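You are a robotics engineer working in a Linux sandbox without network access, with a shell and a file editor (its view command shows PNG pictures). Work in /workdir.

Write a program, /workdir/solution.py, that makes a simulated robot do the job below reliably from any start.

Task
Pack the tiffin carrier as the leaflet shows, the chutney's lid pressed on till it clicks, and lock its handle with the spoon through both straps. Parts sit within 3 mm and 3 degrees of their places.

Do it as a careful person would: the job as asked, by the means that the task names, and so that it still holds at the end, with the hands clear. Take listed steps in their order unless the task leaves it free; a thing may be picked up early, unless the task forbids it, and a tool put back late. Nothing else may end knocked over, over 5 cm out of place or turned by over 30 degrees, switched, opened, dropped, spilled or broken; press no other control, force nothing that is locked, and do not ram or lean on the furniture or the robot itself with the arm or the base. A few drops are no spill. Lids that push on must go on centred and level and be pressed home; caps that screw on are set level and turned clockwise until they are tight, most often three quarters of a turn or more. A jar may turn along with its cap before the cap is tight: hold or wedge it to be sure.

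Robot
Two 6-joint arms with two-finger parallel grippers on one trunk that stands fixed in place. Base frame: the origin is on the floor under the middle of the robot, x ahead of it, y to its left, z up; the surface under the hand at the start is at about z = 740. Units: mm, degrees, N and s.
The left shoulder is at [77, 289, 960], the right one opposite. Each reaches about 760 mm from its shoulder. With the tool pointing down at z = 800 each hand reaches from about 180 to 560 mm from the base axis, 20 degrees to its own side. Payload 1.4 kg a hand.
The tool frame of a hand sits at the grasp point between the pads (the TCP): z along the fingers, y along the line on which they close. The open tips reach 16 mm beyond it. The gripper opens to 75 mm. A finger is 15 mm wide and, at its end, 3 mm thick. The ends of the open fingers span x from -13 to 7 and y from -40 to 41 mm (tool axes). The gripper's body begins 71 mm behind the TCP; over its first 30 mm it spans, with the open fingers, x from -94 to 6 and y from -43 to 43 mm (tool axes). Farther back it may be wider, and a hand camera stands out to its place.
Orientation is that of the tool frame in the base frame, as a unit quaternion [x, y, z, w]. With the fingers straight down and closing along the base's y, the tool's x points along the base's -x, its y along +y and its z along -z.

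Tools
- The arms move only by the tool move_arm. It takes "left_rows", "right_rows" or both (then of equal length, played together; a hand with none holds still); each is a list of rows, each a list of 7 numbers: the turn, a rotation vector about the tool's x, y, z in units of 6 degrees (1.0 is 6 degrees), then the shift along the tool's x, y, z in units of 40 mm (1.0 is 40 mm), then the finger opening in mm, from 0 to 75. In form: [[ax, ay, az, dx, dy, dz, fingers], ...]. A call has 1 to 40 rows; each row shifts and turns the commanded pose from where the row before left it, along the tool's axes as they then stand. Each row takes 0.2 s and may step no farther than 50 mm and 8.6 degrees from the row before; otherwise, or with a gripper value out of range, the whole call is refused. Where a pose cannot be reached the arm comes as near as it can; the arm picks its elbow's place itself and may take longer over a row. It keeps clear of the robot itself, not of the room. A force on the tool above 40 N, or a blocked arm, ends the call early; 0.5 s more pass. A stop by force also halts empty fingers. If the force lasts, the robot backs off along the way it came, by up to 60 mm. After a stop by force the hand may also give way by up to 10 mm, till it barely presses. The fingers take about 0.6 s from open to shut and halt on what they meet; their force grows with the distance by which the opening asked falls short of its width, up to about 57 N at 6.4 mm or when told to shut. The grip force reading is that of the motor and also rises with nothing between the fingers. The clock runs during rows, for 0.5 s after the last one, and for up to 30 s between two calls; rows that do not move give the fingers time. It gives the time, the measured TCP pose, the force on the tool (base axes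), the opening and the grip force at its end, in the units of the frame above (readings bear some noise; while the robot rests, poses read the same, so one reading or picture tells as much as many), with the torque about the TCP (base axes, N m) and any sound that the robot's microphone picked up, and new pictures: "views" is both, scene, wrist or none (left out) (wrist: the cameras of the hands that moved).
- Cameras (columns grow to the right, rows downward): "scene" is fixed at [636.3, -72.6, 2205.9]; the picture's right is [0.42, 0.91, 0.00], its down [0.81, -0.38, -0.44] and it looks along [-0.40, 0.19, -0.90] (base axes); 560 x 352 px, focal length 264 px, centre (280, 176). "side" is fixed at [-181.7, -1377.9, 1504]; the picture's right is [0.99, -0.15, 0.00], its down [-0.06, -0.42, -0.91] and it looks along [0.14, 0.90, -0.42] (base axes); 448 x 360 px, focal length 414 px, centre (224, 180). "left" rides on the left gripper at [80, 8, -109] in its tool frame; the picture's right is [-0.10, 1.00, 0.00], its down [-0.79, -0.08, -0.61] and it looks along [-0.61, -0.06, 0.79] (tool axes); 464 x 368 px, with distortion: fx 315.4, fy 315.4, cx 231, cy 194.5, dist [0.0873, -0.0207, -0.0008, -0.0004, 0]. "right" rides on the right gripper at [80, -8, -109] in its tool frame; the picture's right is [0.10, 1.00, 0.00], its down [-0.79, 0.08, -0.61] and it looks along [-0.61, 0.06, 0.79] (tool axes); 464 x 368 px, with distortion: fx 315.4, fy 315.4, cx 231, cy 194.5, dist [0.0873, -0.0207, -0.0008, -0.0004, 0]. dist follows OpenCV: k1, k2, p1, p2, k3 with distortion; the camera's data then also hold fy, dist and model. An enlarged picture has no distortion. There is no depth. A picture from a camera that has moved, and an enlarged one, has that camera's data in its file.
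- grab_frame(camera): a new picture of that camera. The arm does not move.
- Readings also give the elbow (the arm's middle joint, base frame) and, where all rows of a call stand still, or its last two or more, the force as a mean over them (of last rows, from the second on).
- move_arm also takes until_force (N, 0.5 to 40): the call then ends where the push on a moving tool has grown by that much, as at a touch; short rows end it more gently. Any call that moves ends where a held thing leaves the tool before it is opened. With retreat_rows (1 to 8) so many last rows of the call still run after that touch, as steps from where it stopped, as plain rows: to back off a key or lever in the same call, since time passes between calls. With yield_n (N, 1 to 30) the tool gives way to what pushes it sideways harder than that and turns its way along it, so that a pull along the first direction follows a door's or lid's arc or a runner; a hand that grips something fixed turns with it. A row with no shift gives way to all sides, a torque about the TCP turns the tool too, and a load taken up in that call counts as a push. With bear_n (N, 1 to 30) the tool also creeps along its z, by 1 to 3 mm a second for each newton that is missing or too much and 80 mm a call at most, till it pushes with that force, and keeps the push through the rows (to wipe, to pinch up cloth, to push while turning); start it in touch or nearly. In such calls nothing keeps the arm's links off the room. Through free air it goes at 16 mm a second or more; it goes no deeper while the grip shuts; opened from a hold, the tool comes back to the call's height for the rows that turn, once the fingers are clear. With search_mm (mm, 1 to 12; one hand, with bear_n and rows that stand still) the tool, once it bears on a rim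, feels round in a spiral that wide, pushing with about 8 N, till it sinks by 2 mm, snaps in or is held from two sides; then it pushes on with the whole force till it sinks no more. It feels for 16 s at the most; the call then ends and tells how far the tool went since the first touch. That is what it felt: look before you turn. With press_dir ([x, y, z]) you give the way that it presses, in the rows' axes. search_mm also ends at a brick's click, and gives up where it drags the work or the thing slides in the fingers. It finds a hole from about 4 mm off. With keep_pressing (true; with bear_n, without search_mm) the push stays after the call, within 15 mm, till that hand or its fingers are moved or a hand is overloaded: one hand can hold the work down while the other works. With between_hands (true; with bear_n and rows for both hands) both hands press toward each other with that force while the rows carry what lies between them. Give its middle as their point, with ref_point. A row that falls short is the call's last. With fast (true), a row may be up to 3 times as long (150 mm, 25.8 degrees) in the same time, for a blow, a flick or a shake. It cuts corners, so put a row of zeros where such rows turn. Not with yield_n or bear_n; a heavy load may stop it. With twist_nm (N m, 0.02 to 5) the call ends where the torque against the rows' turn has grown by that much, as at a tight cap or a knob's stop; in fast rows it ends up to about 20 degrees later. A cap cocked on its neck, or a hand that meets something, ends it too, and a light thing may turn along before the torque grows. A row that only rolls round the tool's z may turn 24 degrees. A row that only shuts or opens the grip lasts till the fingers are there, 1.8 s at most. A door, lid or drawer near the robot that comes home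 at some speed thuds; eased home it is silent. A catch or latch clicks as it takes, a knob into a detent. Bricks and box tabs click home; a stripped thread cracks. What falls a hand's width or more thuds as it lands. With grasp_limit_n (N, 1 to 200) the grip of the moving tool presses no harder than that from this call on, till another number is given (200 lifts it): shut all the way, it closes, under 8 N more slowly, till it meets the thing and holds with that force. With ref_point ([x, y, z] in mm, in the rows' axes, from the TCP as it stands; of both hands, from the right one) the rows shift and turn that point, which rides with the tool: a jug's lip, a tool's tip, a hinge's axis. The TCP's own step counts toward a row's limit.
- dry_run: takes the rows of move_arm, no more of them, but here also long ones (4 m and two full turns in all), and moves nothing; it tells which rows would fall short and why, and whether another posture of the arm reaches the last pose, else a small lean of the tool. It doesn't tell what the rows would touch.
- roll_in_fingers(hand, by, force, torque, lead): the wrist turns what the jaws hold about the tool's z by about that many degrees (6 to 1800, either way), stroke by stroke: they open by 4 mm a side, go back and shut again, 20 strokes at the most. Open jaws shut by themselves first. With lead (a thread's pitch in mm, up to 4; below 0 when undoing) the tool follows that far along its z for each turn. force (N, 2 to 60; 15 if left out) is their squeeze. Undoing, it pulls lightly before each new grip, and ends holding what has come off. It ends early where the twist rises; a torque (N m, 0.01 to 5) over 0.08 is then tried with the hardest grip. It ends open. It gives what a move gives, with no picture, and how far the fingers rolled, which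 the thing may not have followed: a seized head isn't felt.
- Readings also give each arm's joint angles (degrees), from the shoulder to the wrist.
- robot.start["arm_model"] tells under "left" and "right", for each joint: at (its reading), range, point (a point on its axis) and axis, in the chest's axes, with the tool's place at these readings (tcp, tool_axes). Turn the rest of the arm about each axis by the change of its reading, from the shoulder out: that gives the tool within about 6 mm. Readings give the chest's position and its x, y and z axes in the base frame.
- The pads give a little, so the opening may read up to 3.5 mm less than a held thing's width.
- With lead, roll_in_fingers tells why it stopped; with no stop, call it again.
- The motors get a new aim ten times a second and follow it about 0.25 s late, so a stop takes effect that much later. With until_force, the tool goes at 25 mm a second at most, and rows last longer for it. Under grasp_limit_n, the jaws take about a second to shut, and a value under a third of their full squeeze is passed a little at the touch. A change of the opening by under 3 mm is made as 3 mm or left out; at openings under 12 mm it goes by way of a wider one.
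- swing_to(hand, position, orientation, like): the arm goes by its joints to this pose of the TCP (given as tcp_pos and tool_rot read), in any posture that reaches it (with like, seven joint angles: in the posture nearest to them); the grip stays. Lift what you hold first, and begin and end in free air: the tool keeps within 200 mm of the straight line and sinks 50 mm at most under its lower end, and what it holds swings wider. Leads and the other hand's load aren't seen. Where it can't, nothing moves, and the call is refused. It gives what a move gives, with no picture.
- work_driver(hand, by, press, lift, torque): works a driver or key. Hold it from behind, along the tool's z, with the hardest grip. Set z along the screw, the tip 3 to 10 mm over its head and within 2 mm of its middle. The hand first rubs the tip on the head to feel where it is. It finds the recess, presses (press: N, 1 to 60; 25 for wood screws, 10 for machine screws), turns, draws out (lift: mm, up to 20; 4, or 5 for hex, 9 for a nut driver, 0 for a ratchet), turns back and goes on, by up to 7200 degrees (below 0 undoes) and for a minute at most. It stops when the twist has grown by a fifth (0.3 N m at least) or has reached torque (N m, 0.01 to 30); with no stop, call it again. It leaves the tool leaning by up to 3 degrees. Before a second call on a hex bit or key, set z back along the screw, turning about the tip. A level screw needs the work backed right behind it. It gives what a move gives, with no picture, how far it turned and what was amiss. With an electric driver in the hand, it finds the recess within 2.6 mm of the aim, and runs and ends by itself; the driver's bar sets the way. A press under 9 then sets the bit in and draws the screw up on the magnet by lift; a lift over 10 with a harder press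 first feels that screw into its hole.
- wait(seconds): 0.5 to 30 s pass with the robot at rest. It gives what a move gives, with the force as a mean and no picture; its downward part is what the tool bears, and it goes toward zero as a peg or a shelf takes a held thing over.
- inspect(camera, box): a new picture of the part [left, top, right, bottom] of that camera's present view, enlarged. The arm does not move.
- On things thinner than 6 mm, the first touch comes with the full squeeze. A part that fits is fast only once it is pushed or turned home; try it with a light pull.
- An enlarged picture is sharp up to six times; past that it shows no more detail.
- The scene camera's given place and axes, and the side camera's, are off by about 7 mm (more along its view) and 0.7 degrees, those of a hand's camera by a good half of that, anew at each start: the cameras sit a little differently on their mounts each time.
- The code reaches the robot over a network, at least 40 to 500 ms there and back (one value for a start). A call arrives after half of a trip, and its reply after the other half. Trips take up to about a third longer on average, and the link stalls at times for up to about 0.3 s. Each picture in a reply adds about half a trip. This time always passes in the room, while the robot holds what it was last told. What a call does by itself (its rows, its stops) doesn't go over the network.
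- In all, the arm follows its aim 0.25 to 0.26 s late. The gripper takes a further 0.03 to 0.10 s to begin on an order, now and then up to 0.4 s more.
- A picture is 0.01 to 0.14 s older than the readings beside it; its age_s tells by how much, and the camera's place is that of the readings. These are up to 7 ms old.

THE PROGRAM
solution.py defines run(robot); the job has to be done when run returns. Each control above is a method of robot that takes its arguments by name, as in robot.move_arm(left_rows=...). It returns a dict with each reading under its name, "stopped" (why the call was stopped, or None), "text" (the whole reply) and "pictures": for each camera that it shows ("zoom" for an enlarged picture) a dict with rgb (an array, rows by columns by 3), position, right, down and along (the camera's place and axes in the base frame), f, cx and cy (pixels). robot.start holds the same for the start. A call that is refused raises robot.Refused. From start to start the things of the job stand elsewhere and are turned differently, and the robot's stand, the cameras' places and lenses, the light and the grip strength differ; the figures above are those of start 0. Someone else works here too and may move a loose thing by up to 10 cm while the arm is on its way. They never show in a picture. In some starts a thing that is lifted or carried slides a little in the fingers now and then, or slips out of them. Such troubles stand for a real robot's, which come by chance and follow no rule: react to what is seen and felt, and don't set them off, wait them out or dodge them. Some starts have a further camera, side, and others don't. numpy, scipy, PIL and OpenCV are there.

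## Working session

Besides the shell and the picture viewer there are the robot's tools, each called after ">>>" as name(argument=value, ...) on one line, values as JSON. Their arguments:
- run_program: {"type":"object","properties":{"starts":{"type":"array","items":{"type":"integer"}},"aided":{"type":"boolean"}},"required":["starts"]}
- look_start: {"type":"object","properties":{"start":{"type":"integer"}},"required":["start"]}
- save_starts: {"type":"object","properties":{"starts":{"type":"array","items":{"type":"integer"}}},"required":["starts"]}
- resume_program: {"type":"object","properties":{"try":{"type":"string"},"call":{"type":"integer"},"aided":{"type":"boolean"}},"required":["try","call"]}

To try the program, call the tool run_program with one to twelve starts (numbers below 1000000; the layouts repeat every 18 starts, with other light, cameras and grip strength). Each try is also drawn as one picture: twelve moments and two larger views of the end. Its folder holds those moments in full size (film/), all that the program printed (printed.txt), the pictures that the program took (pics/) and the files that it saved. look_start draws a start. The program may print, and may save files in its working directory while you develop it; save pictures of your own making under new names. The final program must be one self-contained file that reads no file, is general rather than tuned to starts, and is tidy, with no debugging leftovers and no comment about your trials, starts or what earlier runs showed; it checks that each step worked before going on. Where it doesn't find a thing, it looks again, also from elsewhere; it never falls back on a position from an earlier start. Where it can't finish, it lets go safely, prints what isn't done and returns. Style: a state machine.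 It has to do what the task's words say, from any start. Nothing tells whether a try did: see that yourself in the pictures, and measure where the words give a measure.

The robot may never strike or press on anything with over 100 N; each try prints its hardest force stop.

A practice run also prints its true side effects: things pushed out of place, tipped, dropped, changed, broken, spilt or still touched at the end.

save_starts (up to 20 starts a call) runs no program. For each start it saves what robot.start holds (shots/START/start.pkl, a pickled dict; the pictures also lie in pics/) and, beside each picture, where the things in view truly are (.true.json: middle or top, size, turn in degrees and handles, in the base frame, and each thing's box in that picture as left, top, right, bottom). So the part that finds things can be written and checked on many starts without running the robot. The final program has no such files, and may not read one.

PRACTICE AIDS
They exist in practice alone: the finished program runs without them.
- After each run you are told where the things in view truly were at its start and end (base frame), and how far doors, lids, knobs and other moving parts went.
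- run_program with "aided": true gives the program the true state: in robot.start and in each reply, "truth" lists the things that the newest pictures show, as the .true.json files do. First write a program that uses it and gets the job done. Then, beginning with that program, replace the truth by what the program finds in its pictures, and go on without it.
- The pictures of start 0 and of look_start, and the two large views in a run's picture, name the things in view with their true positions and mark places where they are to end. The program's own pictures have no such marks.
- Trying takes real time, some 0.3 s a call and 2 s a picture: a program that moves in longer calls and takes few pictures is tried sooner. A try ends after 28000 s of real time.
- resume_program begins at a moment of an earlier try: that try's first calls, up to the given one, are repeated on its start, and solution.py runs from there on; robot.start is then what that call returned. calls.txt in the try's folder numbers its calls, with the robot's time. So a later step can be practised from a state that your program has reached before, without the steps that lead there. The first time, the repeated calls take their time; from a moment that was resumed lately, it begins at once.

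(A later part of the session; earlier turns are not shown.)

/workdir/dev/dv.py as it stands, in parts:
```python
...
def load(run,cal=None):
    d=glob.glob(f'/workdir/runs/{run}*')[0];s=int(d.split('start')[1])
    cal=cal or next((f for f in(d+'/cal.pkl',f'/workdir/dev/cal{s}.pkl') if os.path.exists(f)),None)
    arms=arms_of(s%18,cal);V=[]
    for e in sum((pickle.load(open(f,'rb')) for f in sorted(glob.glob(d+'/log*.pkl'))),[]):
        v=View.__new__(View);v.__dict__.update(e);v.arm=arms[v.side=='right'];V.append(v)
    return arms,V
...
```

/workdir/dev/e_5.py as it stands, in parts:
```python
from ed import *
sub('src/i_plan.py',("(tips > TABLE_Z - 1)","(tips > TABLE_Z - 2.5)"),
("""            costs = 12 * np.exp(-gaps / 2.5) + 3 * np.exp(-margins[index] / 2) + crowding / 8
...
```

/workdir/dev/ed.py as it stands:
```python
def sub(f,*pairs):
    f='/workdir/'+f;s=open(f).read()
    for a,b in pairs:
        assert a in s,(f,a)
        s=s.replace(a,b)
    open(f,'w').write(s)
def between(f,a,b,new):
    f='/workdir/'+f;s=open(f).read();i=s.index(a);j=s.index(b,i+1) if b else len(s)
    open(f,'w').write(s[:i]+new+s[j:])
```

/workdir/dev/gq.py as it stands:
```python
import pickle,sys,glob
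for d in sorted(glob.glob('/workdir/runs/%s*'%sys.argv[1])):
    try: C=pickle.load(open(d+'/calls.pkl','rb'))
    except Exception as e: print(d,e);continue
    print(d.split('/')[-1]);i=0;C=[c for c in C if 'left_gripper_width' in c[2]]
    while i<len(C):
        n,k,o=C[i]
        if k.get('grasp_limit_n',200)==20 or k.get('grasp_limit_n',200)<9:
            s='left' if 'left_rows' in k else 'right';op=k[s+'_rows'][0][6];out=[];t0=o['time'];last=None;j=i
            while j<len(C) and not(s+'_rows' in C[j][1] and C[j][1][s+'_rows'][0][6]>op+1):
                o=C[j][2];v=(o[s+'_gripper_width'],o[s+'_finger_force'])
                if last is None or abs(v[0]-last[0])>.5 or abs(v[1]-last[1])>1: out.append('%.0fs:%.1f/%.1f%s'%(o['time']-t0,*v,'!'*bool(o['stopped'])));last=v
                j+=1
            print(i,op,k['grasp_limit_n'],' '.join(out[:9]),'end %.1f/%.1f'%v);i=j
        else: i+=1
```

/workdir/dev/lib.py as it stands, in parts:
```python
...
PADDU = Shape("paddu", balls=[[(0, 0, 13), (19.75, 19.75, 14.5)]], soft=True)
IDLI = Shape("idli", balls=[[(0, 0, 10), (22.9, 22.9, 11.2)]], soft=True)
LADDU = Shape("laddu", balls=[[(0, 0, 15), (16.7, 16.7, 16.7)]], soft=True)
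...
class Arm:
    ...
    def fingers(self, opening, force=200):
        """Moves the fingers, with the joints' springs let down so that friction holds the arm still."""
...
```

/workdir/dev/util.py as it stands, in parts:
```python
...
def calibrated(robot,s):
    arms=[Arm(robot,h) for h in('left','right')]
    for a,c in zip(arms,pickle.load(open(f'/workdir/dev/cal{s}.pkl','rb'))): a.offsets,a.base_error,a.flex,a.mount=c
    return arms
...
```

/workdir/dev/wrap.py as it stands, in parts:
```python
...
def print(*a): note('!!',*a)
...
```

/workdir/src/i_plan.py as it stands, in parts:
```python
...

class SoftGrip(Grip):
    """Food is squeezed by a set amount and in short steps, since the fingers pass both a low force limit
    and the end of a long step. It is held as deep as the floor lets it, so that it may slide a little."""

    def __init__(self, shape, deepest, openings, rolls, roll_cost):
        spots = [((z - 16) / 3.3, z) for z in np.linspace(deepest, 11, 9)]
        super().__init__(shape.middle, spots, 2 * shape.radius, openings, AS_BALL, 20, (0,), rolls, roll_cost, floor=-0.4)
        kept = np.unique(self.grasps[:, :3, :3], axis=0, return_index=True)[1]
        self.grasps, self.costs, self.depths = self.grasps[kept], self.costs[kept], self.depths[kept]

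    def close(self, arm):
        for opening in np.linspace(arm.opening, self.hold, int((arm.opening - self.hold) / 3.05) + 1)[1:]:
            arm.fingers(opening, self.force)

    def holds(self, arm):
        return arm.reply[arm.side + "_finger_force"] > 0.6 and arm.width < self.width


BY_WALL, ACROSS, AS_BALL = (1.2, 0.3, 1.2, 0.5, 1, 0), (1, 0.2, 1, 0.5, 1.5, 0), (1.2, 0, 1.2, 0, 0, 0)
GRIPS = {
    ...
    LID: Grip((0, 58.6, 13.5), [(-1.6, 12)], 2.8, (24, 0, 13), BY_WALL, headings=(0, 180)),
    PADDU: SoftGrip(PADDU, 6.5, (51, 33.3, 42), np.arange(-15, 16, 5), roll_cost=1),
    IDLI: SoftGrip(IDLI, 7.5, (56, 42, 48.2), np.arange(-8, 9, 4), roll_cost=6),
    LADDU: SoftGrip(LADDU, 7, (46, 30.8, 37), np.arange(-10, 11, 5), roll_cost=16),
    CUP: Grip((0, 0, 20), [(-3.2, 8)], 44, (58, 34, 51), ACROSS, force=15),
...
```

```bash
cd /workdir && cat > dev/gq2.py <<'E'
import pickle,sys,glob
# closing sequences of food grips
lo,hi=map(float,sys.argv[2:4]) if len(sys.argv)>3 else (0,99)
for d in sorted(glob.glob('/workdir/runs/%s*'%sys.argv[1])):
    try: C=pickle.load(open(d+'/calls.pkl','rb'))
    except Exception as e: print(d,e);continue
    print(d.split('/')[-1]);i=0;C=[(m,)+tuple(c) for m,c in enumerate(C) if 'left_gripper_width' in c[2]]
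    soft=lambda k:k.get('grasp_limit_n',200)==20 or k.get('grasp_limit_n',200)<9
    cnt=0
    while i<len(C):
        m,n,k,o=C[i]
        if soft(k):
            s='left' if 'left_rows' in k else 'right';out=[];j=i
            while j<len(C) and soft(C[j][2]):
                o=C[j][3];op=C[j][2][s+'_rows'][0][6]
                out.append('%.1f>%.1f/%.1f%s'%(op,o[s+'_gripper_width'],o[s+'_finger_force'],'!'*bool(o['stopped'])));j+=1
            if lo<=op<=hi and j<len(C):
                o=C[j][3];cnt+=1
                if cnt<9:print(m,' '.join(out),'| %.1f/%.1f'%(o[s+'_gripper_width'],o[s+'_finger_force']))
            i=j
        else: i+=1
E
python3 dev/gq2.py 046 41 43 | head -70
```

```text
046_start37
456 52.5>52.9/0.1 49.0>49.0/0.0 45.5>46.1/0.0 42.0>42.5/8.8 | 42.5/9.0
465 42.0>41.6/0.2 42.0>41.6/0.0 42.0>41.6/0.1 | 48.6/0.0
492 52.5>52.6/0.1 49.0>48.6/0.0 45.5>45.5/0.1 42.0>42.5/5.5 | 42.5/5.4
554 45.1>45.5/0.0 42.0>42.1/4.0! 42.0>42.1/3.1 | 42.1/3.5
578 45.1>45.0/0.0 42.0>42.8/4.8 | 42.8/4.7
610 52.5>52.7/0.1 49.0>48.8/0.0 45.5>45.7/0.0 42.0>43.0/6.7 | 43.0/6.3
655 45.1>45.0/0.3 42.0>42.5/8.2 | 42.5/7.8
678 52.5>52.6/0.0 49.0>48.6/0.0 45.5>45.5/0.1 42.0>42.8/5.7 | 42.8/6.8
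046_start38
478 52.5>52.5/0.0 49.0>48.5/0.0 45.5>45.6/0.7 42.0>43.0/6.1 | 43.0/5.8
524 52.5>52.9/0.1 49.0>48.9/0.1 45.5>46.0/0.2 42.0>42.2/8.6 | 42.2/7.9
567 45.1>45.1/0.3 42.0>42.6/5.7 | 42.6/5.6
592 52.5>52.7/0.0 49.0>48.7/0.1 45.5>45.8/0.0 42.0>42.4/4.4 | 42.4/4.1
046_start41
431 52.5>52.9/0.0 49.0>49.9/0.2 45.5>46.9/0.1 42.0>43.0/6.2 | 43.0/6.6
479 52.5>52.9/0.0 49.0>49.9/0.0 45.5>46.9/0.1 42.0>41.9/5.0 | 41.9/5.2
525 52.5>52.8/0.0 49.0>48.8/0.0 45.5>45.8/0.1 42.0>42.3/2.6 | 42.3/2.6
580 45.1>45.1/0.8 42.0>43.0/5.6 | 43.0/5.3
046_start43
458 52.5>52.8/0.0 49.0>48.8/0.0 45.5>45.8/0.1 42.0>41.8/1.0! 42.0>41.8/0.7 | 41.8/1.0
509 52.5>52.8/0.1 49.0>48.8/0.2 45.5>45.8/0.0 42.0>42.0/0.1! 42.0>42.0/0.0 | 56.0/0.1
590 52.5>53.0/0.1 49.0>50.0/0.0 45.5>47.0/0.1 42.0>41.6/3.8 | 41.6/4.1
639 45.1>44.8/0.1 42.0>42.2/3.2 | 42.2/2.9
663 52.5>53.0/0.2 49.0>50.0/0.1 45.5>47.0/0.0 42.0>42.6/11.7 | 42.6/11.0
696 52.5>53.0/0.1 49.0>50.0/0.2 45.5>47.0/0.1 42.0>43.0/8.9 | 43.0/8.6
046_start45
550 52.5>52.8/0.1 49.0>49.0/0.1 45.5>46.0/0.1 42.0>42.2/9.1 | 42.6/10.0
597 45.1>45.2/0.8 42.0>42.6/6.7 | 42.6/6.8
628 52.5>52.8/0.0 49.0>49.0/0.1 45.5>46.0/0.0 42.0>42.6/0.0! 42.0>42.6/0.1 | 56.2/0.1
789 52.5>52.4/0.1 49.0>48.6/0.1 45.5>45.6/0.0 42.0>42.6/4.2 | 42.6/4.1
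958 52.5>52.8/0.0 49.0>49.0/0.0 45.5>46.0/0.0 42.0>42.2/0.1! 42.0>42.2/0.0 | 56.2/0.0
046_start46
468 52.5>52.9/0.0 49.0>49.9/0.1 45.5>46.9/0.0 42.0>42.4/9.7 | 42.4/10.0
512 52.5>52.9/0.0 49.0>49.9/0.0 45.5>46.9/0.0 42.0>42.4/4.7 | 42.4/5.5
554 52.5>52.9/0.2 49.0>49.9/0.0 45.5>46.9/0.1 42.0>42.1/0.0! 42.0>42.1/0.1 | 56.2/0.1
638 52.5>52.9/0.1 49.0>49.9/0.0 45.5>46.9/0.1 42.0>41.1/0.7 | 41.1/0.8
647 42.0>41.1/1.1 | 41.1/0.5
650 42.0>41.1/0.7 | 41.1/0.8
655 42.0>41.1/1.0 | 41.1/0.4
657 42.0>41.1/1.0 | 41.1/0.6
046_start47
498 52.5>52.9/0.1 49.0>49.0/0.1 45.5>46.1/0.0 42.0>43.2/5.8 | 43.2/5.5
543 52.5>52.6/0.0 49.0>48.6/0.0 45.5>45.7/0.1 42.0>42.5/4.8 | 42.5/4.7
597 52.5>52.6/0.0 49.0>48.6/0.0 45.5>45.4/0.0 42.0>42.1/3.1! 42.0>42.1/3.3 | 42.1/2.7
046_start48
471 52.5>53.1/0.1 49.0>49.0/0.1 45.5>46.1/0.0 42.0>42.6/11.3 | 42.6/10.7
507 52.5>53.1/0.1 49.0>49.0/0.0 45.5>46.1/0.2 42.0>42.6/9.4 | 42.6/9.7
547 52.5>52.8/0.1 49.0>48.7/0.0 45.5>45.8/0.0 42.0>42.3/3.2 | 42.3/3.9
591 52.5>52.5/0.1 49.0>48.4/0.1 45.5>45.5/0.1 42.0>42.0/8.4! 42.0>42.0/8.5 | 42.0/8.5
644 52.5>53.1/0.0 49.0>49.0/0.0 45.5>46.1/0.1 42.0>42.0/0.1 | 56.0/0.2
863 52.5>51.9/0.1 49.0>49.0/0.1 45.5>46.1/0.0 42.0>42.3/7.5 | 42.3/7.2
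917 45.1>45.2/0.5 42.0>41.5/0.5! 42.0>41.8/1.1 | 41.8/1.0
945 45.1>44.7/0.1 42.0>41.8/1.1 | 41.8/0.9
046_start49
551 52.5>53.0/0.0 49.0>49.1/0.1 45.5>46.0/0.0 42.0>42.2/8.9 | 42.2/8.9
593 52.5>53.0/0.1 49.0>49.1/0.1 45.5>46.0/0.0 42.0>42.5/0.0! 42.0>42.5/0.1 | 56.3/0.0
679 52.5>53.0/0.1 49.0>49.1/0.0 45.5>46.0/0.1 42.0>42.2/1.0 | 42.2/1.2
698 42.0>42.2/1.2 | 42.2/1.4
872 52.5>51.9/0.0 49.0>49.1/0.0 45.5>45.1/0.0 42.0>42.2/0.1 | 56.1/0.0
954 52.5>53.0/0.1 49.0>49.1/0.0 45.5>46.0/0.0 42.0>41.8/0.6! 42.0>41.8/0.4 | 55.9/0.1
1037 52.5>52.8/0.1 49.0>48.8/0.1 45.5>46.0/0.0 42.0>42.2/2.1 | 42.2/1.8
1086 45.1>45.1/0.1 42.0>42.0/0.5 | 48.2/0.1
046_start50
474 52.5>52.8/0.1 49.0>49.0/0.0 45.5>46.0/0.0 42.0>42.2/0.1! 42.0>42.2/0.1 | 56.2/0.0
555 52.5>52.8/0.0 49.0>49.0/0.1 45.5>46.0/0.0 42.0>42.2/0.8 | 42.2/0.7
564 42.0>42.2/1.2 | 42.2/0.7
572 42.0>42.2/0.7 | 42.2/0.8
575 42.0>42.2/0.6 42.0>42.2/0.6 42.0>42.2/0.9 | 42.2/1.1
590 42.0>42.2/0.7 | 42.2/0.9
```

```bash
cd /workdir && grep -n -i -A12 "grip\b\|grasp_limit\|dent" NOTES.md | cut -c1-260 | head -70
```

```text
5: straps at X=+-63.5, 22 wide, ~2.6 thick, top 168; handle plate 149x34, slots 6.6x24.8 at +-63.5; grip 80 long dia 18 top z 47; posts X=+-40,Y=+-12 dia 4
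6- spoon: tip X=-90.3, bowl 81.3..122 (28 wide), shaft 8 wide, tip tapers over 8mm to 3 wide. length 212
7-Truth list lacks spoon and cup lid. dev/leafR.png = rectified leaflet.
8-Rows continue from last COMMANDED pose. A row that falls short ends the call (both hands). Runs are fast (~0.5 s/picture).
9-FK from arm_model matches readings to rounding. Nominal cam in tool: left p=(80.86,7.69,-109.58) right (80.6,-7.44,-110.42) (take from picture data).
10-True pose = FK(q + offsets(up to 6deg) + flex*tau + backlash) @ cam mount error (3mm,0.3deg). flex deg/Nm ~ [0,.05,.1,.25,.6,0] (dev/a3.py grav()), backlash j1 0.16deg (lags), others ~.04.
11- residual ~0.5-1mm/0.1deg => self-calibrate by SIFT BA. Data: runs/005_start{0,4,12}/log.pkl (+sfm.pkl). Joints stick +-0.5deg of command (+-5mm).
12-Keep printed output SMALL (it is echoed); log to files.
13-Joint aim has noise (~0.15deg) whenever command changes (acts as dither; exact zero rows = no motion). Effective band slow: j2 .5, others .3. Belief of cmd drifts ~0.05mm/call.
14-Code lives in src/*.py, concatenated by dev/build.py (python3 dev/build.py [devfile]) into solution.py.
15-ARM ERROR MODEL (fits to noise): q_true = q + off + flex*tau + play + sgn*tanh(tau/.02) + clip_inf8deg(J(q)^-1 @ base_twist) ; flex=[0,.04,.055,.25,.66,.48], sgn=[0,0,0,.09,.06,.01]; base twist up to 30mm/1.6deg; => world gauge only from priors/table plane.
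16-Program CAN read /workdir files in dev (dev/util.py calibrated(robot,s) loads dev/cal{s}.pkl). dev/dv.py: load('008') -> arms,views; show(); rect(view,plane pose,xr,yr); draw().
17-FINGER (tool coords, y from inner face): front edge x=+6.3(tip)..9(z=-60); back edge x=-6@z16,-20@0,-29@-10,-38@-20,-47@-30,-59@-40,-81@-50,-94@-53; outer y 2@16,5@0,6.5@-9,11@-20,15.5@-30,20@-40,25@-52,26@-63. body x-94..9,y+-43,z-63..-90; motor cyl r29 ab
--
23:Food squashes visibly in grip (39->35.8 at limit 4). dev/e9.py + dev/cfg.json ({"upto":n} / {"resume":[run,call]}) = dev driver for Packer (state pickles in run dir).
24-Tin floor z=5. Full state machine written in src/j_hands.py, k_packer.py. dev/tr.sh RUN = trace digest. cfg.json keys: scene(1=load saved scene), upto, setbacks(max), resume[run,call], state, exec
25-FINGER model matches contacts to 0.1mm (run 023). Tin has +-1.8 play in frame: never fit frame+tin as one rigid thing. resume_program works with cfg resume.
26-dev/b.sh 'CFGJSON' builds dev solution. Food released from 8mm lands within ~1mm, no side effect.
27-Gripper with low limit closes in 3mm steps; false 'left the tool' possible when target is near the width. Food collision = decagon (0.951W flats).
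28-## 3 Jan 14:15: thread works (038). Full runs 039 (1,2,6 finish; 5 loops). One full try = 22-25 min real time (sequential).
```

```bash
cd /workdir && for d in runs/046_*; do echo "== $d"; grep '!!' $d/trace.txt | grep -v -i "idli\|laddu" | cut -c1-110 | head -14; done
```

```text
== runs/046_start37
181 !! move_arm stopped in row 4 (left hand): the held thing left the tool; the commanded pose is now the meas
230 !! move_arm stopped in row 4 (left hand): the held thing left the tool; the commanded pose is now the meas
282 !! move_arm stopped in row 3 (left hand): the held thing left the tool; the commanded pose is now the meas
331 !! move_arm stopped in row 3 (right hand): the held thing left the tool; the commanded pose is now the mea
363 !! OFF [0.9 1.4 -0.3] t0.0 
374 !! move_arm stopped in row 5 (left hand): the held thing left the tool; the commanded pose is now the meas
465 !! move_arm stopped in row 7 (right hand): the held thing left the tool; the commanded pose is now the mea
465 !! Setback: the right arm was stopped: stopped in row 7 (right hand): the held thing left the tool; the co
531 !! OFF [0.5 -1.5 -0.3] t0.0 [6]
556 !! move_arm stopped in row 4 (left hand): the held thing left the tool; the commanded pose is now the meas
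568 !! OFF [0.8 -3.4 -0.3] t0.0 [6]
645 !! OFF [2.1 -0.8 -0.9] t0.0 
967 !! move_arm None ['heard: snap']
975 !! OFF [2.7 -0.5 0.] t0.1 
== runs/046_start38
185 !! move_arm stopped in row 3 (right hand): the held thing left the tool; the commanded pose is now the mea
187 !! move_arm stopped in row 3 (right hand): the held thing left the tool; the commanded pose is now the mea
259 !! OFF [-0.3 2 0.1] t0.0 
298 !! move_arm stopped in row 5 (right hand): the held thing left the tool; the commanded pose is now the mea
300 !! move_arm stopped in row 4 (right hand): the held thing left the tool; the commanded pose is now the mea
379 !! OFF [0.3 -1.6 -1.] t0.0 
396 !! move_arm stopped in row 5 (left hand): the held thing left the tool; the commanded pose is now the meas
555 !! OFF [-1.9 -0.3 -0.3] t0.0 
780 !! move_arm stopped in row 3 (right hand): the held thing left the tool; the commanded pose is now the mea
804 !! OFF [-1.6 0.5 -0.3] t0.0 
891 !! move_arm None ['heard: snap']
1069 !! The carrier is packed and locked.
== runs/046_start41
282 !! move_arm stopped in row 4 (right hand): the held thing left the tool; the commanded pose is now the mea
284 !! move_arm stopped in row 3 (right hand): the held thing left the tool; the commanded pose is now the mea
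334 !! move_arm stopped in row 3 (left hand): the held thing left the tool; the commanded pose is now the meas
336 !! move_arm stopped in row 4 (left hand): the held thing left the tool; the commanded pose is now the meas
570 !! OFF [5 -1.2 0.7] t0.0 
707 !! OFF [-1.8 0.6 -1.1] t0.5 
843 !! move_arm stopped in row 4 (right hand): the held thing left the tool; the commanded pose is now the mea
1012 !! move_arm None ['heard: snap']
1176 !! The carrier is packed and locked.
== runs/046_start43
175 !! move_arm stopped in row 4 (left hand): the held thing left the tool; the commanded pose is now the meas
221 !! move_arm stopped in row 4 (left hand): the held thing left the tool; the commanded pose is now the meas
223 !! move_arm stopped in row 4 (left hand): the held thing left the tool; the commanded pose is now the meas
275 !! move_arm stopped in row 4 (left hand): the held thing left the tool; the commanded pose is now the meas
277 !! move_arm stopped in row 3 (left hand): the held thing left the tool; the commanded pose is now the meas
322 !! move_arm stopped in row 4 (right hand): the held thing left the tool; the commanded pose is now the mea
324 !! move_arm stopped in row 4 (right hand): the held thing left the tool; the commanded pose is now the mea
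360 !! move_arm stopped in row 2 (left hand): the held thing left the tool; the commanded pose is now the meas
462 !! move_arm stopped in row 5 (left hand): the held thing left the tool; the commanded pose is now the meas
513 !! move_arm stopped in row 4 (left hand): the held thing left the tool; the commanded pose is now the meas
627 !! OFF [2.6 1.2 -0.6] t0.0 [6]
787 !! Setback: the chutney cup has slid in the fingers
832 !! move_arm stopped in row 4 (left hand): the held thing left the tool; the commanded pose is now the meas
877 !! move_arm stopped in row 4 (right hand): the held thing left the tool; the commanded pose is now the mea
== runs/046_start45
178 !! move_arm stopped in row 5 (left hand): the held thing left the tool; the commanded pose is now the meas
238 !! move_arm stopped in row 3 (right hand): the held thing left the tool; the commanded pose is now the mea
240 !! move_arm stopped in row 3 (right hand): the held thing left the tool; the commanded pose is now the mea
271 !! OFF [0.7 -3 0.8] t0.0 
320 !! move_arm stopped in row 2 (right hand): the held thing left the tool; the commanded pose is now the mea
322 !! move_arm stopped in row 4 (right hand): the held thing left the tool; the commanded pose is now the mea
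329 !! Setback: the paddu has slid in the fingers
351 !! Setback: the paddu is not where it was
382 !! move_arm stopped in row 3 (left hand): the held thing left the tool; the commanded pose is now the meas
413 !! OFF [2.2 5.4 0.3] t0.0 [3]
426 !! move_arm stopped in row 5 (left hand): the held thing left the tool; the commanded pose is now the meas
454 !! move_arm stopped in row 2 (right hand): the held thing left the tool; the commanded pose is now the mea
581 !! OFF [-2 -0.1 0.5] t0.0 [6]
632 !! move_arm stopped in row 4 (left hand): the held thing left the tool; the commanded pose is now the meas
== runs/046_start46
145 !! Setback: the tin is held up
155 !! Setback: the tin has slid in the fingers
219 !! move_arm stopped in row 4 (left hand): the held thing left the tool; the commanded pose is now the meas
266 !! move_arm stopped in row 3 (left hand): the held thing left the tool; the commanded pose is now the meas
268 !! move_arm stopped in row 3 (left hand): the held thing left the tool; the commanded pose is now the meas
318 !! move_arm stopped in row 3 (left hand): the held thing left the tool; the commanded pose is now the meas
364 !! move_arm stopped in row 4 (right hand): the held thing left the tool; the commanded pose is now the mea
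366 !! move_arm stopped in row 3 (right hand): the held thing left the tool; the commanded pose is now the mea
558 !! move_arm stopped in row 5 (left hand): the held thing left the tool; the commanded pose is now the meas
== runs/046_start47
173 !! Setback: the paddu is not where it was
197 !! move_arm stopped in row 3 (right hand): the held thing left the tool; the commanded pose is now the mea
237 !! move_arm stopped in row 3 (left hand): the held thing left the tool; the commanded pose is now the meas
239 !! move_arm stopped in row 4 (left hand): the held thing left the tool; the commanded pose is now the meas
282 !! move_arm stopped in row 3 (right hand): the held thing left the tool; the commanded pose is now the mea
343 !! move_arm stopped in row 3 (left hand): the held thing left the tool; the commanded pose is now the meas
601 !! move_arm stopped in row 4 (right hand): the held thing left the tool; the commanded pose is now the mea
764 !! move_arm stopped in row 5 (left hand): the held thing left the tool; the commanded pose is now the meas
841 !! move_arm stopped in row 4 (right hand): the held thing left the tool; the commanded pose is now the mea
869 !! OFF [-1.1 1.4 -0.5] t0.0 [11]
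== runs/046_start48
180 !! move_arm stopped in row 3 (right hand): the held thing left the tool; the commanded pose is now the mea
182 !! move_arm stopped in row 4 (right hand): the held thing left the tool; the commanded pose is now the mea
238 !! move_arm stopped in row 3 (left hand): the held thing left the tool; the commanded pose is now the meas
240 !! move_arm stopped in row 3 (left hand): the held thing left the tool; the commanded pose is now the meas
290 !! move_arm stopped in row 4 (right hand): the held thing left the tool; the commanded pose is now the mea
292 !! move_arm stopped in row 3 (right hand): the held thing left the tool; the commanded pose is now the mea
348 !! move_arm stopped in row 3 (right hand): the held thing left the tool; the commanded pose is now the mea
350 !! move_arm stopped in row 2 (right hand): the held thing left the tool; the commanded pose is now the mea
595 !! move_arm stopped in row 5 (left hand): the held thing left the tool; the commanded pose is now the meas
904 !! OFF [-3 4.4 -1.4] t0.0 
919 !! move_arm stopped in row 5 (left hand): the held thing left the tool; the commanded pose is now the meas
931 !! OFF [-1.4 -1.2 -1.] t0.0 
1073 !! move_arm stopped in row 4 (right hand): the held thing left the tool; the commanded pose is now the me
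1111 !! move_arm stopped in row 2 (left hand): the held thing left the tool; the commanded pose is now the mea
== runs/046_start49
172 !! move_arm stopped in row 3 (left hand): the held thing left the tool; the commanded pose is now the meas
217 !! move_arm stopped in row 4 (left hand): the held thing left the tool; the commanded pose is now the meas
219 !! move_arm stopped in row 4 (left hand): the held thing left the tool; the commanded pose is now the meas
248 !! OFF [-2.7 2 -0.3] t0.0 
259 !! move_arm stopped in row 4 (left hand): the held thing left the tool; the commanded pose is now the meas
280 !! Setback: the paddu is not where it was
305 !! move_arm stopped in row 4 (left hand): the held thing left the tool; the commanded pose is now the meas
307 !! move_arm stopped in row 3 (left hand): the held thing left the tool; the commanded pose is now the meas
355 !! move_arm stopped in row 3 (right hand): the held thing left the tool; the commanded pose is now the mea
357 !! move_arm stopped in row 3 (right hand): the held thing left the tool; the commanded pose is now the mea
394 !! move_arm stopped in row 3 (left hand): the held thing left the tool; the commanded pose is now the meas
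396 !! move_arm stopped in row 3 (left hand): the held thing left the tool; the commanded pose is now the meas
478 !! OFF [-0.2 -4.1 2.] t3.0 
597 !! move_arm stopped in row 4 (right hand): the held thing left the tool; the commanded pose is now the mea
== runs/046_start50
170 !! move_arm stopped in row 3 (right hand): the held thing left the tool; the commanded pose is now the mea
172 !! move_arm stopped in row 3 (right hand): the held thing left the tool; the commanded pose is now the mea
203 !! OFF [-1.7 -1.4 -0.4] t0.0 [1, 2, 3]
215 !! move_arm stopped in row 4 (right hand): the held thing left the tool; the commanded pose is now the mea
242 !! move_arm stopped in row 3 (right hand): the held thing left the tool; the commanded pose is now the mea
244 !! move_arm stopped in row 2 (right hand): the held thing left the tool; the commanded pose is now the mea
275 !! OFF [1.4 1.1 -0.3] t0.0 [1]
287 !! move_arm stopped in row 5 (right hand): the held thing left the tool; the commanded pose is now the mea
324 !! move_arm stopped in row 3 (right hand): the held thing left the tool; the commanded pose is now the mea
326 !! move_arm stopped in row 3 (right hand): the held thing left the tool; the commanded pose is now the mea
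372 !! move_arm stopped in row 3 (right hand): the held thing left the tool; the commanded pose is now the mea
374 !! move_arm stopped in row 4 (right hand): the held thing left the tool; the commanded pose is now the mea
428 !! Setback: the tin has slid in the fingers
478 !! move_arm stopped in row 4 (right hand): the held thing left the tool; the commanded pose is now the mea
== runs/046_start51
177 !! move_arm stopped in row 4 (left hand): the held thing left the tool; the commanded pose is now the meas
221 !! move_arm stopped in row 3 (left hand): the held thing left the tool; the commanded pose is now the meas
271 !! move_arm stopped in row 4 (left hand): the held thing left the tool; the commanded pose is now the meas
320 !! move_arm stopped in row 3 (right hand): the held thing left the tool; the commanded pose is now the mea
322 !! move_arm stopped in row 4 (right hand): the held thing left the tool; the commanded pose is now the mea
550 !! Setback: the tin is not where it was
658 !! move_arm stopped in row 4 (left hand): the held thing left the tool; the commanded pose is now the meas
783 !! move_arm None ['heard: snap']
791 !! OFF [-0.1 0.8 -1.] t1.7 
812 !! OFF [1 -0.1 -0.7] t1.5 
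991 !! The carrier is packed and locked.
== runs/046_start52
168 !! move_arm stopped in row 3 (right hand): the held thing left the tool; the commanded pose is now the mea
229 !! move_arm stopped in row 4 (left hand): the held thing left the tool; the commanded pose is now the meas
276 !! move_arm stopped in row 3 (right hand): the held thing left the tool; the commanded pose is now the mea
278 !! move_arm stopped in row 4 (right hand): the held thing left the tool; the commanded pose is now the mea
332 !! move_arm stopped in row 5 (right hand): the held thing left the tool; the commanded pose is now the mea
353 !! Setback: the paddu has moved
368 !! move_arm stopped in row 3 (left hand): the held thing left the tool; the commanded pose is now the meas
433 !! Setback: the tin is held up
560 !! move_arm stopped in row 5 (left hand): the held thing left the tool; the commanded pose is now the meas
643 !! move_arm stopped in row 5 (right hand): the held thing left the tool; the commanded pose is now the mea
826 !! move_arm stopped in row 3 (right hand): the held thing left the tool; the commanded pose is now the mea
893 !! OFF [-0.9 -1.7 -0.2] t0.0 
999 !! move_arm stopped in row 3 (left hand): the held thing left the tool; the commanded pose is now the meas
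1016 !! OFF [-3.8 -0.5 0.7] t0.0 
```

```bash
cd /workdir && python3 dev/gq2.py 046 33 34 | awk '{print $1,$(NF-3),$(NF-2),$NF}' | paste - - - | head -40
```

```text
awk: cmd. line:1: (FILENAME=- FNR=1) fatal: attempt to access field -2
```

```bash
cd /workdir && python3 dev/gq2.py 046 33 34 | grep -v '^046' | awk '{print $1,$(NF-3),$(NF-2),$NF}' | paste - - | head -40; python3 dev/gq.py 045 | awk '$2==30' | cut -c1-70 | paste - - | head -30
```

```text
177 36.8>35.6/2.2 33.3>33.7/4.6 33.7/4.7	226 36.8>36.9/1.2 33.3>34.0/3.6 34.0/3.2
278 36.8>35.8/2.3 33.3>33.7/4.5 33.7/4.4	326 33.3>33.1/2.6! 33.3>33.1/3.5 33.1/3.2
372 33.3>33.1/3.9! 33.3>33.1/3.8 33.1/3.3	181 33.3>33.2/4.6! 33.3>33.2/4.2 33.2/4.7
225 36.8>37.0/0.1 33.3>33.6/2.7 33.6/2.3	268 37.6>37.6/1.1 33.3>33.6/2.9 33.6/3.1
294 33.3>33.2/4.8! 33.3>33.2/5.0 33.2/4.7	343 36.8>37.2/0.1 33.3>33.6/2.7 33.6/1.5
394 33.3>33.4/3.6! 33.3>33.4/3.4 33.4/3.1	184 36.8>36.1/1.3 33.3>33.9/4.0 33.9/3.8
233 36.8>37.8/0.1 33.3>33.6/4.0 33.4/3.6	278 33.3>33.1/5.4! 33.3>33.1/5.8 33.1/5.5
330 33.3>33.4/6.2! 33.3>33.4/6.1 33.4/6.1	171 36.8>36.2/1.7 33.3>33.6/4.6 33.6/4.6
217 33.3>33.4/3.8! 33.3>33.4/3.7 33.4/3.5	271 33.3>33.2/5.1! 33.3>33.2/4.7 33.2/5.1
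318 33.3>33.0/5.6! 33.3>33.0/5.4 33.0/5.3	355 33.3>32.6/3.5! 33.3>32.8/3.4 32.8/3.2
173 33.3>33.1/4.0! 33.3>33.1/3.9 33.1/4.0	234 33.3>33.1/4.3! 33.3>33.1/4.9 33.1/5.3
289 37.6>39.1/0.0 33.3>33.4/3.3 33.4/2.9	316 33.3>33.4/4.5! 33.3>33.4/4.5 33.4/4.8
329 329 33.3>33.4/4.5 33.4/4.1	377 33.3>32.7/4.1! 33.3>32.7/4.6 32.7/4.0
424 33.3>33.4/3.2! 33.3>33.4/3.2 33.4/3.1	449 33.3>33.1/4.8! 33.3>33.1/4.0 33.1/4.5
215 36.8>36.3/2.0 33.3>33.9/5.7 33.9/5.5	262 33.3>33.0/5.1! 33.3>33.0/5.8 33.0/5.7
314 36.8>36.0/1.8 33.3>33.4/4.9 33.4/4.7	360 33.3>33.1/5.0! 33.3>33.1/5.1 33.1/5.1
192 33.3>33.1/3.9! 33.3>33.1/3.7 33.1/4.3	233 33.3>33.1/4.3! 33.3>33.1/4.9 33.1/4.9
277 33.3>33.1/4.9! 33.3>33.1/4.7 33.1/4.6	338 33.3>33.1/4.6! 33.3>33.1/4.3 33.1/4.7
385 36.8>38.2/0.0 33.3>33.8/3.5 33.8/3.3	176 33.3>33.6/3.8! 33.3>33.6/4.4 33.6/4.5
234 33.3>33.1/4.7! 33.3>33.1/4.9 33.1/4.5	286 33.3>33.1/5.2! 33.3>33.1/4.1 33.1/4.6
344 33.3>33.1/4.3! 33.3>33.1/4.8 33.1/4.8	168 36.8>35.9/1.7 33.3>33.4/4.0 33.4/4.5
213 33.3>33.0/5.4! 33.3>33.0/4.9 33.0/5.1	257 33.3>33.0/4.5! 33.3>33.0/4.6 33.0/4.5
301 33.3>33.2/4.3! 33.3>33.2/3.8 33.2/4.4	351 33.3>33.0/4.8! 33.3>33.0/4.5 33.0/4.0
390 33.3>33.4/3.8! 33.3>33.4/4.4 33.4/3.9	166 33.3>33.4/4.8! 33.3>33.4/5.5 33.4/5.1
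213 33.3>33.1/5.9! 33.3>33.1/5.4 33.1/5.6	238 33.3>33.1/6.0! 33.3>33.1/5.7 33.1/5.7
285 33.3>33.1/5.5! 33.3>33.1/5.5 33.1/5.6	320 33.3>33.4/5.6! 33.3>33.4/4.4 33.4/5.0
368 33.3>33.1/5.5! 33.3>33.1/4.6 33.1/5.7	173 36.8>35.9/2.9 33.3>33.8/5.2 33.8/5.6
217 36.8>35.9/2.2 33.3>33.5/4.4 33.5/4.8	267 36.8>36.7/1.4 33.3>33.8/4.7 33.8/5.0
316 33.3>33.2/5.6! 33.3>33.2/5.6 33.5/5.5	164 36.8>36.0/1.9 33.3>33.6/4.3 33.6/5.0
225 36.8>36.8/1.2 33.3>33.6/3.7 33.6/3.5	272 33.3>32.2/4.0! 33.3>32.2/4.1 32.2/3.6
327 33.3>33.3/3.5! 33.3>33.3/2.8 33.3/3.0	364 36.8>36.0/1.9 33.3>33.6/4.1 33.6/4.2
137 30.0 3 0s:36.5/3.1 2s:33.1/5.1 end 33.1/4.8	171 30.0 3 0s:36.5/2.5 17s:35.8/2.3 end 35.8/2.2
208 30.0 3 0s:35.0/5.4 2s:34.6/3.7 end 34.6/3.9	243 30.0 3 0s:35.0/5.0 2s:34.8/3.9 end 34.8/3.6
267 30.0 3 0s:35.3/2.1 end 35.3/1.8	115 30.0 3 0s:34.1/8.5 2s:33.2/4.3 end 33.2/4.3
155 30.0 3 0s:35.6/2.3 2s:32.6/6.2 4s:32.6/4.9 55s:32.6/6.1 end 32.6/6	194 30.0 3 0s:35.6/1.9 2s:31.7/6.7 end 31.7/6.7
240 30.0 3 0s:33.7/8.9 2s:32.8/4.6 end 32.8/4.4	106 30.0 3 0s:36.2/1.2 2s:32.9/5.8 end 32.9/5.5
148 30.0 3 0s:34.6/9.7 2s:32.9/4.4 end 32.9/4.2	188 30.0 3 0s:35.1/1.7 2s:31.6/5.2 39s:31.6/6.4 end 31.6/5.6
219 30.0 3 0s:34.6/4.8 2s:34.3/3.1 end 34.3/3.3	127 30.0 3 0s:35.7/2.1 end 35.7/2.0
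173 30.0 3 0s:35.7/2.3 end 35.7/2.8	206 30.0 3 0s:32.7/4.0 end 32.7/4.3
231 30.0 3 0s:35.0/2.6 2s:31.2/7.0 end 31.2/7.4	278 30.0 3 0s:35.0/4.9 2s:34.6/3.2 end 34.6/3.1
117 30.0 3 0s:34.6/4.5 2s:34.3/2.7 end 34.3/2.9	146 30.0 3 0s:35.7/1.5 2s:32.5/5.2 end 32.5/5.3
188 30.0 3 0s:35.3/1.2 2s:31.8/4.3 end 31.8/4.4	220 30.0 3 0s:31.8/4.5 end 32.2/4.1
253 30.0 3 0s:35.3/9.8 2s:32.9/4.0 24s:32.9/2.5 45s:32.9/3.7 end 32.9/	285 30.0 3 0s:34.3/10.4 2s:31.8/4.4 end 31.8/4.2
129 30.0 3 0s:36.2/9.5 2s:33.1/4.2 end 33.1/4.1	162 30.0 3 0s:35.1/11.0 2s:33.1/4.3 end 33.1/4.9
205 30.0 3 0s:35.1/4.2 2s:34.5/2.5 13s:33.9/2.9 end 33.9/2.8	242 30.0 3 0s:35.7/4.1 2s:31.9/4.1 end 31.9/4.9
102 30.0 3 0s:35.5/2.7 17s:30.6/0.0! end 30.6/0.1	125 30.0 3 0s:36.3/1.9 end 36.3/2.2
150 30.0 3 0s:35.1/4.6 2s:34.6/3.2 end 34.6/2.9	187 30.0 3 0s:36.3/1.9 2s:32.5/6.8 4s:32.5/5.6 11s:32.5/6.7 29s:32.5/5
231 30.0 3 0s:32.9/4.6 end 32.9/4.7	257 30.0 3 0s:35.4/2.1 44s:35.4/1.0 46s:35.4/2.3 end 35.4/1.9
135 30.0 3 0s:35.3/4.8 2s:34.9/2.9 end 34.9/3.0	178 30.0 3 0s:32.8/5.2 end 32.8/5.9
195 30.0 3 0s:33.1/8.4 2s:32.0/4.8 6s:30.6/7.0 end 30.6/6.7	225 30.0 3 0s:36.0/1.1 2s:32.0/5.6 end 32.0/5.7
257 30.0 3 0s:35.6/2.3 2s:31.3/6.1 end 31.3/6.3	287 30.0 3 0s:35.6/1.8 2s:30.2/0.1! end 30.2/0.0
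304 30.0 3 0s:34.9/4.2 2s:34.9/3.1 16s:34.6/2.0 18s:34.6/3.2 end 34.6/	338 30.0 3 0s:34.9/4.4 2s:34.6/3.4 end 34.6/3.3
374 30.0 3 0s:34.9/1.4 2s:32.0/4.6 end 32.0/4.9	118 30.0 3 0s:35.7/2.6 4s:35.7/1.5 end 35.7/1.5
153 30.0 3 0s:36.0/1.3 2s:32.8/4.7 end 32.8/4.3	187 30.0 3 0s:35.1/6.0 2s:34.5/3.1 14s:30.7/7.4 end 30.7/6.8
213 30.0 3 0s:34.5/2.8 end 34.5/3.2	235 30.0 3 0s:35.7/1.6 24s:35.7/2.9 27s:35.7/1.5 32s:31.0/9.2 33s:31.0
272 30.0 3 0s:35.4/2.0 2s:32.2/5.9 end 32.2/5.7	310 30.0 3 0s:32.2/2.3 3s:32.2/3.4 end 32.2/3.5
109 30.0 3 0s:35.7/2.7 6s:35.7/1.7 end 35.7/2.0	141 30.0 3 0s:36.5/2.2 2s:32.7/6.3 end 32.7/5.9
174 30.0 3 0s:36.1/1.8 1s:32.3/6.3 end 32.3/6.0	200 30.0 3 0s:33.4/4.7 end 33.4/5.0
220 30.0 3 0s:35.3/5.7 2s:35.0/3.3 end 34.6/3.3	250 30.0 3 0s:34.6/3.9 2s:34.6/2.8 18s:30.4/0.1! end 30.4/0.1
```

```bash
cd /workdir && python3 dev/gq2.py 046 30 31 | awk 'NF==1{print} NF>1{print $1,$(NF-4),$(NF-3),$(NF-2),$NF}' | head -50
```

```text
046_start37
812 38.4>38.0/0.0 34.6>34.9/0.1 30.8>31.3/4.3 31.3/4.3
866 38.4>38.9/0.1 34.6>35.8/0.0 30.8>31.1/6.6 31.1/6.9
046_start38
733 38.4>38.0/0.1 34.6>35.1/0.1 30.8>31.5/8.8 31.5/8.8
776 34.6>35.1/0.0 30.8>30.4/7.8! 30.8>30.4/8.3 30.4/7.5
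814 814 33.9>34.0/0.0 30.8>31.1/8.5 31.1/8.4
046_start41
744 38.4>38.9/0.0 34.6>35.9/0.0 30.8>31.6/8.2 31.6/7.5
799 38.4>39.8/0.0 34.6>33.8/0.5 30.8>31.8/5.7 31.8/6.2
839 34.6>35.9/0.1 30.8>30.4/0.2! 30.8>30.6/0.3 45.6/0.0
923 38.4>39.6/0.1 34.6>33.8/0.9 30.8>31.6/8.4 31.6/8.4
046_start43
828 34.6>34.2/0.0 30.8>30.8/8.6! 30.8>30.8/8.8 30.8/8.5
873 34.6>34.2/0.0 30.8>30.4/0.1! 30.8>30.4/0.1 45.6/0.1
956 38.4>38.0/0.0 34.6>35.0/0.1 30.8>31.2/3.8 31.2/3.2
991 38.4>38.8/0.0 34.6>35.8/0.1 30.8>30.8/5.3 30.8/5.5
046_start45
046_start46
046_start47
760 34.6>34.9/0.0 30.8>30.6/0.0! 30.8>30.6/0.3 45.7/0.1
837 34.6>34.9/0.1 30.8>30.2/8.8! 30.8>30.2/9.0 30.2/8.5
878 878 33.9>33.8/0.0 30.8>31.7/5.0 31.7/3.9
902 38.4>38.2/0.1 34.6>34.9/0.1 30.8>31.0/0.1 46.1/0.1
981 38.4>38.2/0.0 34.6>34.9/0.2 30.8>31.0/0.1 46.1/0.0
1149 38.4>38.2/0.0 34.6>34.9/0.0 30.8>31.0/0.0 46.1/0.0
1232 38.4>38.5/0.0 34.6>34.6/0.1 30.8>30.6/0.8 30.6/0.7
1239 1239 30.8>30.6/0.7 | 30.6/0.7 1239 30.8>30.6/0.7 30.6/0.7
046_start48
1069 34.6>35.1/0.1 30.8>30.2/8.5! 30.8>30.2/8.5 30.2/8.3
1107 34.6>35.1/0.1 30.8>30.2/8.0! 30.8>30.2/7.8 30.2/7.8
1152 34.6>35.1/0.1 30.8>30.7/0.2! 30.8>30.7/0.1 45.5/0.0
1229 38.4>38.6/0.0 34.6>34.5/0.0 30.8>30.7/0.2 45.5/0.1
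1310 38.4>38.6/0.0 34.6>34.5/0.1 30.8>30.7/1.1 30.7/0.7
1329 1329 30.8>30.7/0.5 30.8>30.7/1.1 30.7/0.8
1334 1334 30.8>30.7/0.9 | 30.7/0.3 1334 30.8>30.7/0.9 30.7/0.3
1336 1336 30.8>30.7/0.6 30.8>30.7/0.8 30.7/0.6
046_start49
046_start50
046_start51
654 34.6>35.9/0.0 30.8>30.8/6.3! 30.8>30.8/6.4 30.8/6.3
698 38.4>38.1/0.0 34.6>35.1/0.0 30.8>31.6/8.5 31.6/8.8
046_start52
```

```bash
cd /workdir && cp -r src dev/src046 && cat > dev/p1.py <<'E'
import sys; sys.path.insert(0,'/workdir/dev')
from ed import *
between('src/i_plan.py','class SoftGrip(Grip):','BY_WALL, ACROSS','''class FoodGrip(Grip):
    """Food is held as deep as the floor lets it, so that it may slide a little. The fingers pass a low
    force limit by a few newtons, so the limit is well under what dents it."""

    def __init__(self, shape, deepest, openings, rolls, roll_cost, force=2):
        spots = [((z - 16) / 3.3, z) for z in np.linspace(deepest, 11, 9)]
        super().__init__(shape.middle, spots, 2 * shape.radius, openings, AS_BALL, force, (0,), rolls, roll_cost, floor=-0.4)
        kept = np.unique(self.grasps[:, :3, :3], axis=0, return_index=True)[1]
        self.grasps, self.costs, self.depths = self.grasps[kept], self.costs[kept], self.depths[kept]


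class SpongyGrip(FoodGrip):
    """Food that is too soft to halt the fingers is squeezed by a set amount, in steps too short to overshoot."""

    def close(self, arm):
        for opening in np.linspace(arm.opening, self.hold, int((arm.opening - self.hold) / 3.05) + 1)[1:]:
            arm.fingers(opening, self.force)

    def holds(self, arm):
        return arm.squeeze > 0.5 and arm.width < self.width


''')
sub('src/i_plan.py',
("PADDU: SoftGrip(PADDU, 6.5, (51, 33.3, 42), np.arange(-15, 16, 5), roll_cost=1),","PADDU: SpongyGrip(PADDU, 6.5, (51, 33.5, 42.8), np.arange(-15, 16, 5), roll_cost=1, force=20),"),
("IDLI: SoftGrip(IDLI, 7.5, (56, 42, 48.2),","IDLI: FoodGrip(IDLI, 7.5, (56, 36, 48.2),"),
("LADDU: SoftGrip(LADDU, 7, (46, 30.8, 37),","LADDU: FoodGrip(LADDU, 7, (46, 24, 36.7),"))
E
cat dev/ed.py
```

```text
def sub(f,*pairs):
    f='/workdir/'+f;s=open(f).read()
    for a,b in pairs:
        assert a in s,(f,a)
        s=s.replace(a,b)
    open(f,'w').write(s)
def between(f,a,b,new):
    f='/workdir/'+f;s=open(f).read();i=s.index(a);j=s.index(b,i+1) if b else len(s)
    open(f,'w').write(s[:i]+new+s[j:])
```

```bash
cd /workdir && sed -i 's/33.5, 42.8/33.5, 42/; s/arm.squeeze > 0.5/arm.reply[arm.side + "_finger_force"] > 0.5/' dev/p1.py && python3 dev/p1.py && awk '$1>=118 && $1<=200' runs/046_start46/trace.txt | cut -c1-170
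```

```text
118 settle l [347.5 415.4 784.1] [0.6 0.2 0 0.3 0.2 0.1] F [-3.4 -0.7 0.8]
118 settle l [347.5 415.4 784.1] [0.6 0.2 0 0.3 0.2 0.1] F [-3.4 -0.7 0.8]
119 fingers l (0, 200) 2.2 57.2
122 settle l [346.5 409.5 822.6] [1.6 -0.7 -0.5 -0.2 -0.3 -0.1] F [2.6 0.4 -2.2]
123 settle l [345.5 404.3 848.2] [1.5 -0.5 -1.1 0 -0.5 0.1] F [-1.3 1.2 -3.4]
124 F2 tin [52] [290.9 419.5 801.4] d [0.3 1 -0.1 0.1 -0.2 -0.] sup 1.00 seen 0.38 [0.1 0.1 0.3 0.1 0.1 0.]
124 -- sight 45 446
127 F3 frame [53] [433.1 98.9 739.] d [-0.1 -1.5 -0.4 0 0 -0.4] sup 0.93 seen 0.59 [0.2 0.4 0.5 0 0 0.1]
127 F4 frame [53] [433.1 98.9 739.] d [0 0 0 0 0 -0.4] sup 0.93 seen 0.59 [0.1 0.1 0 0 0 0.1]
127 -- bring 46 446
130 F5 tin [54] [431.7 99.7 918.] d [0.1 -0.4 0.6 -0.4 -0.1 0.] sup 0.99 seen 0.38 [0.1 0.1 0.2 0.1 0.1 0.]
130 -- lower 46 446
137 settle l [375.7 111.9 957.9] [-0.7 0.5 0.3 0 0.2 0.1] F [1.9 -1 -0.7]
141 settle l [375.1 112.3 939.9] [-0.8 0.8 3.2 0 0 0.1] F [0.5 -1.1 4.2]
145 settle l [375.1 112.3 921.8] [2.2 0.7 7.6 -0.2 -1.1 0.2] F [-5.1 1.9 3.1]
145 !! Setback: the tin is held up
145 -- recover 46 446
146 fingers l (0.0, 200) 2.1 57.3
148 settle l [376.5 112.4 946.8] [-2.1 0.3 -1.6 0.1 0.4 -0.] F [-0.3 0.4 -3.8]
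149 settle l [375.7 111.9 963.9] [-0.1 -0.1 1 -0.1 -0.1 -0.] F [-0.4 1.1 -3.2]
150 -- sight 46 446
152 F6 frame [55] [431.2 103 738.9] d [-1.9 4.1 -0.1 0 0 -3.6] sup 0.91 seen 0.37 [0.4 0.4 0.7 0 0 0.3]
152 F7 frame [55] [431.2 103 738.9] d [0 0 0 0 0 -3.6] sup 0.91 seen 0.36 [0.3 0.1 0 0 0 0.2]
152 -- bring 47 446
155 F8 tin [56] [431.6 103.9 919.9] d [-0.2 -0.5 0.3 -0.1 0 0.] sup 0.18 seen 0.38 [0.2 0.1 0.3 0.1 0.3 0.]
155 F9 tin [56] [434 109.4 916.4] d [2.2 5.1 -3.2 3.7 -1.6 0.1] sup 0.49 seen 0.36 [0.6 0.2 0.8 0.3 0.5 0.]
155 F10 tin [56] [434.4 112.9 922.6] d [2.6 8.5 3 10.4 -3.6 -0.] sup 0.94 seen 0.37 [0.1 0.2 0.3 0.2 0.1 0.]
155 !! Setback: the tin has slid in the fingers
155 -- recover 47 446
156 fingers l (0.0, 200) 2.1 57.5
157 settle l [378.4 129.1 963.4] [-0.9 0 -0.6 -0.2 0.2 0.1] F [0.1 0 -0.8]
158 -- sight 47 446
160 F11 frame [57] [427.9 102.2 739.] d [-3.3 -0.8 0.1 0 0 -3.2] sup 0.95 seen 0.69 [0.1 0.6 0.5 0 0 0.1]
160 F12 frame [57] [427.9 102.2 739.] d [0 0 0 0 0 -3.2] sup 0.95 seen 0.69 [0.1 0.2 0 0 0 0.1]
160 -- bring 47 446
163 F13 tin [58] [426.9 102.6 917.5] d [0 0.3 -0.1 0 0 0.] sup 0.99 seen 0.38 [0.1 0.1 0.2 0.1 0.1 0.]
163 -- lower 48 446
167 F14 frame [59] [427.6 104.4 739.] d [-0.2 2.2 0 0 0 0.3] sup 1.00 seen 0.52 [0.2 0.5 0.8 0 0 0.2]
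167 F15 frame [60] [429.6 104.6 739.8] d [1.7 2.4 0.8 0 0 0.] sup 0.97 seen 0.70 [0.6 0.2 0.3 0 0 0.2]
167 F16 tin [59, 60] [427.6 103.4 916.2] d [0.7 0.8 -1.2 0.9 -0.7 0.1] sup 0.98 seen 1.10 [1 0.2 0.5 0.5 0.2 1.]
174 settle l [369.1 100.3 956.] [-0.2 -0.3 -0.5 -0.3 0.3 -0.3] F [0 -0.2 -0.3]
177 settle l [369 100.1 937.5] [-0.1 0.6 0.4 -0.1 -0.1 -0.3] F [2.4 -1 -0.4]
178 settle l [369 100.1 919.5] [-0.2 0 -2.1 0 0.1 -0.1] F [0.7 0.3 0.8]
179 settle l [369 100.1 901.4] [0.3 -0.2 -0.5 0.1 0.3 -0.1] F [0.5 -0.2 -0.2]
180 settle l [369 100.1 883.4] [0.5 -0.2 -0.1 0.1 0.2 -0.] F [0.3 -0.6 1.6]
181 settle l [369.1 100.2 865.4] [0.5 -0.1 0.6 0.1 0.2 -0.] F [1.1 0.4 0.9]
182 settle l [369.1 100.2 847.3] [0 0.3 0.1 0.1 0.3 0.] F [-0.1 -0.2 0.6]
183 settle l [369.1 100.2 829.3] [-0.8 0.8 -0.2 -0.1 0 0.] F [0.7 0.3 0.3]
184 settle l [369.1 100.3 811.2] [0.3 0.3 -1.4 -0.2 -0.1 0.1] F [0.2 -0.3 -0.2]
185 settle l [369.1 100.3 793.2] [0.5 0.3 -0.3 -0.1 0 0.1] F [1.7 -0.6 -0.4]
186 settle l [369.1 100.3 793.2] [0.4 0.1 -0.4 -0.1 0 0.2] F [0.4 -0.7 -1.7]
188 settle l [369.1 100.3 783.7] [1.2 -0.2 2.2 -0.1 -0.2 0.1] F [-1.4 -0.2 2.1]
188 -- release 51 446
189 fingers l (13,) 13.0 0.1
190 settle l [370.6 99.9 815.] [0 -0.2 -1.3 0 -0.1 -0.] F [-0.6 1.2 -2.8]
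191 settle l [370.5 100 844.] [0 -0.4 -1.1 0 0 -0.1] F [-1.5 0.3 -2.5]
192 settle l [370.5 100 873.] [-0.3 -0.5 -0.8 0 -0.1 -0.2] F [-0.5 0.9 -1.2]
193 settle l [370.5 100 902.1] [1 0.1 -0.4 0.1 0 -0.2] F [-0.7 -0.4 -2.3]
194 settle l [370.4 100 931.1] [-0.2 0.5 -1.1 0 -0.1 -0.1] F [0.3 -0.6 -2.3]
195 settle l [370.4 100.1 960.1] [0.3 -0.1 -0.8 0 0 0.] F [-0.4 1.5 -3.1]
197 fingers l (75,) 75.0 0.0
197 -- choose 51 446
197 -- check 51 446
```

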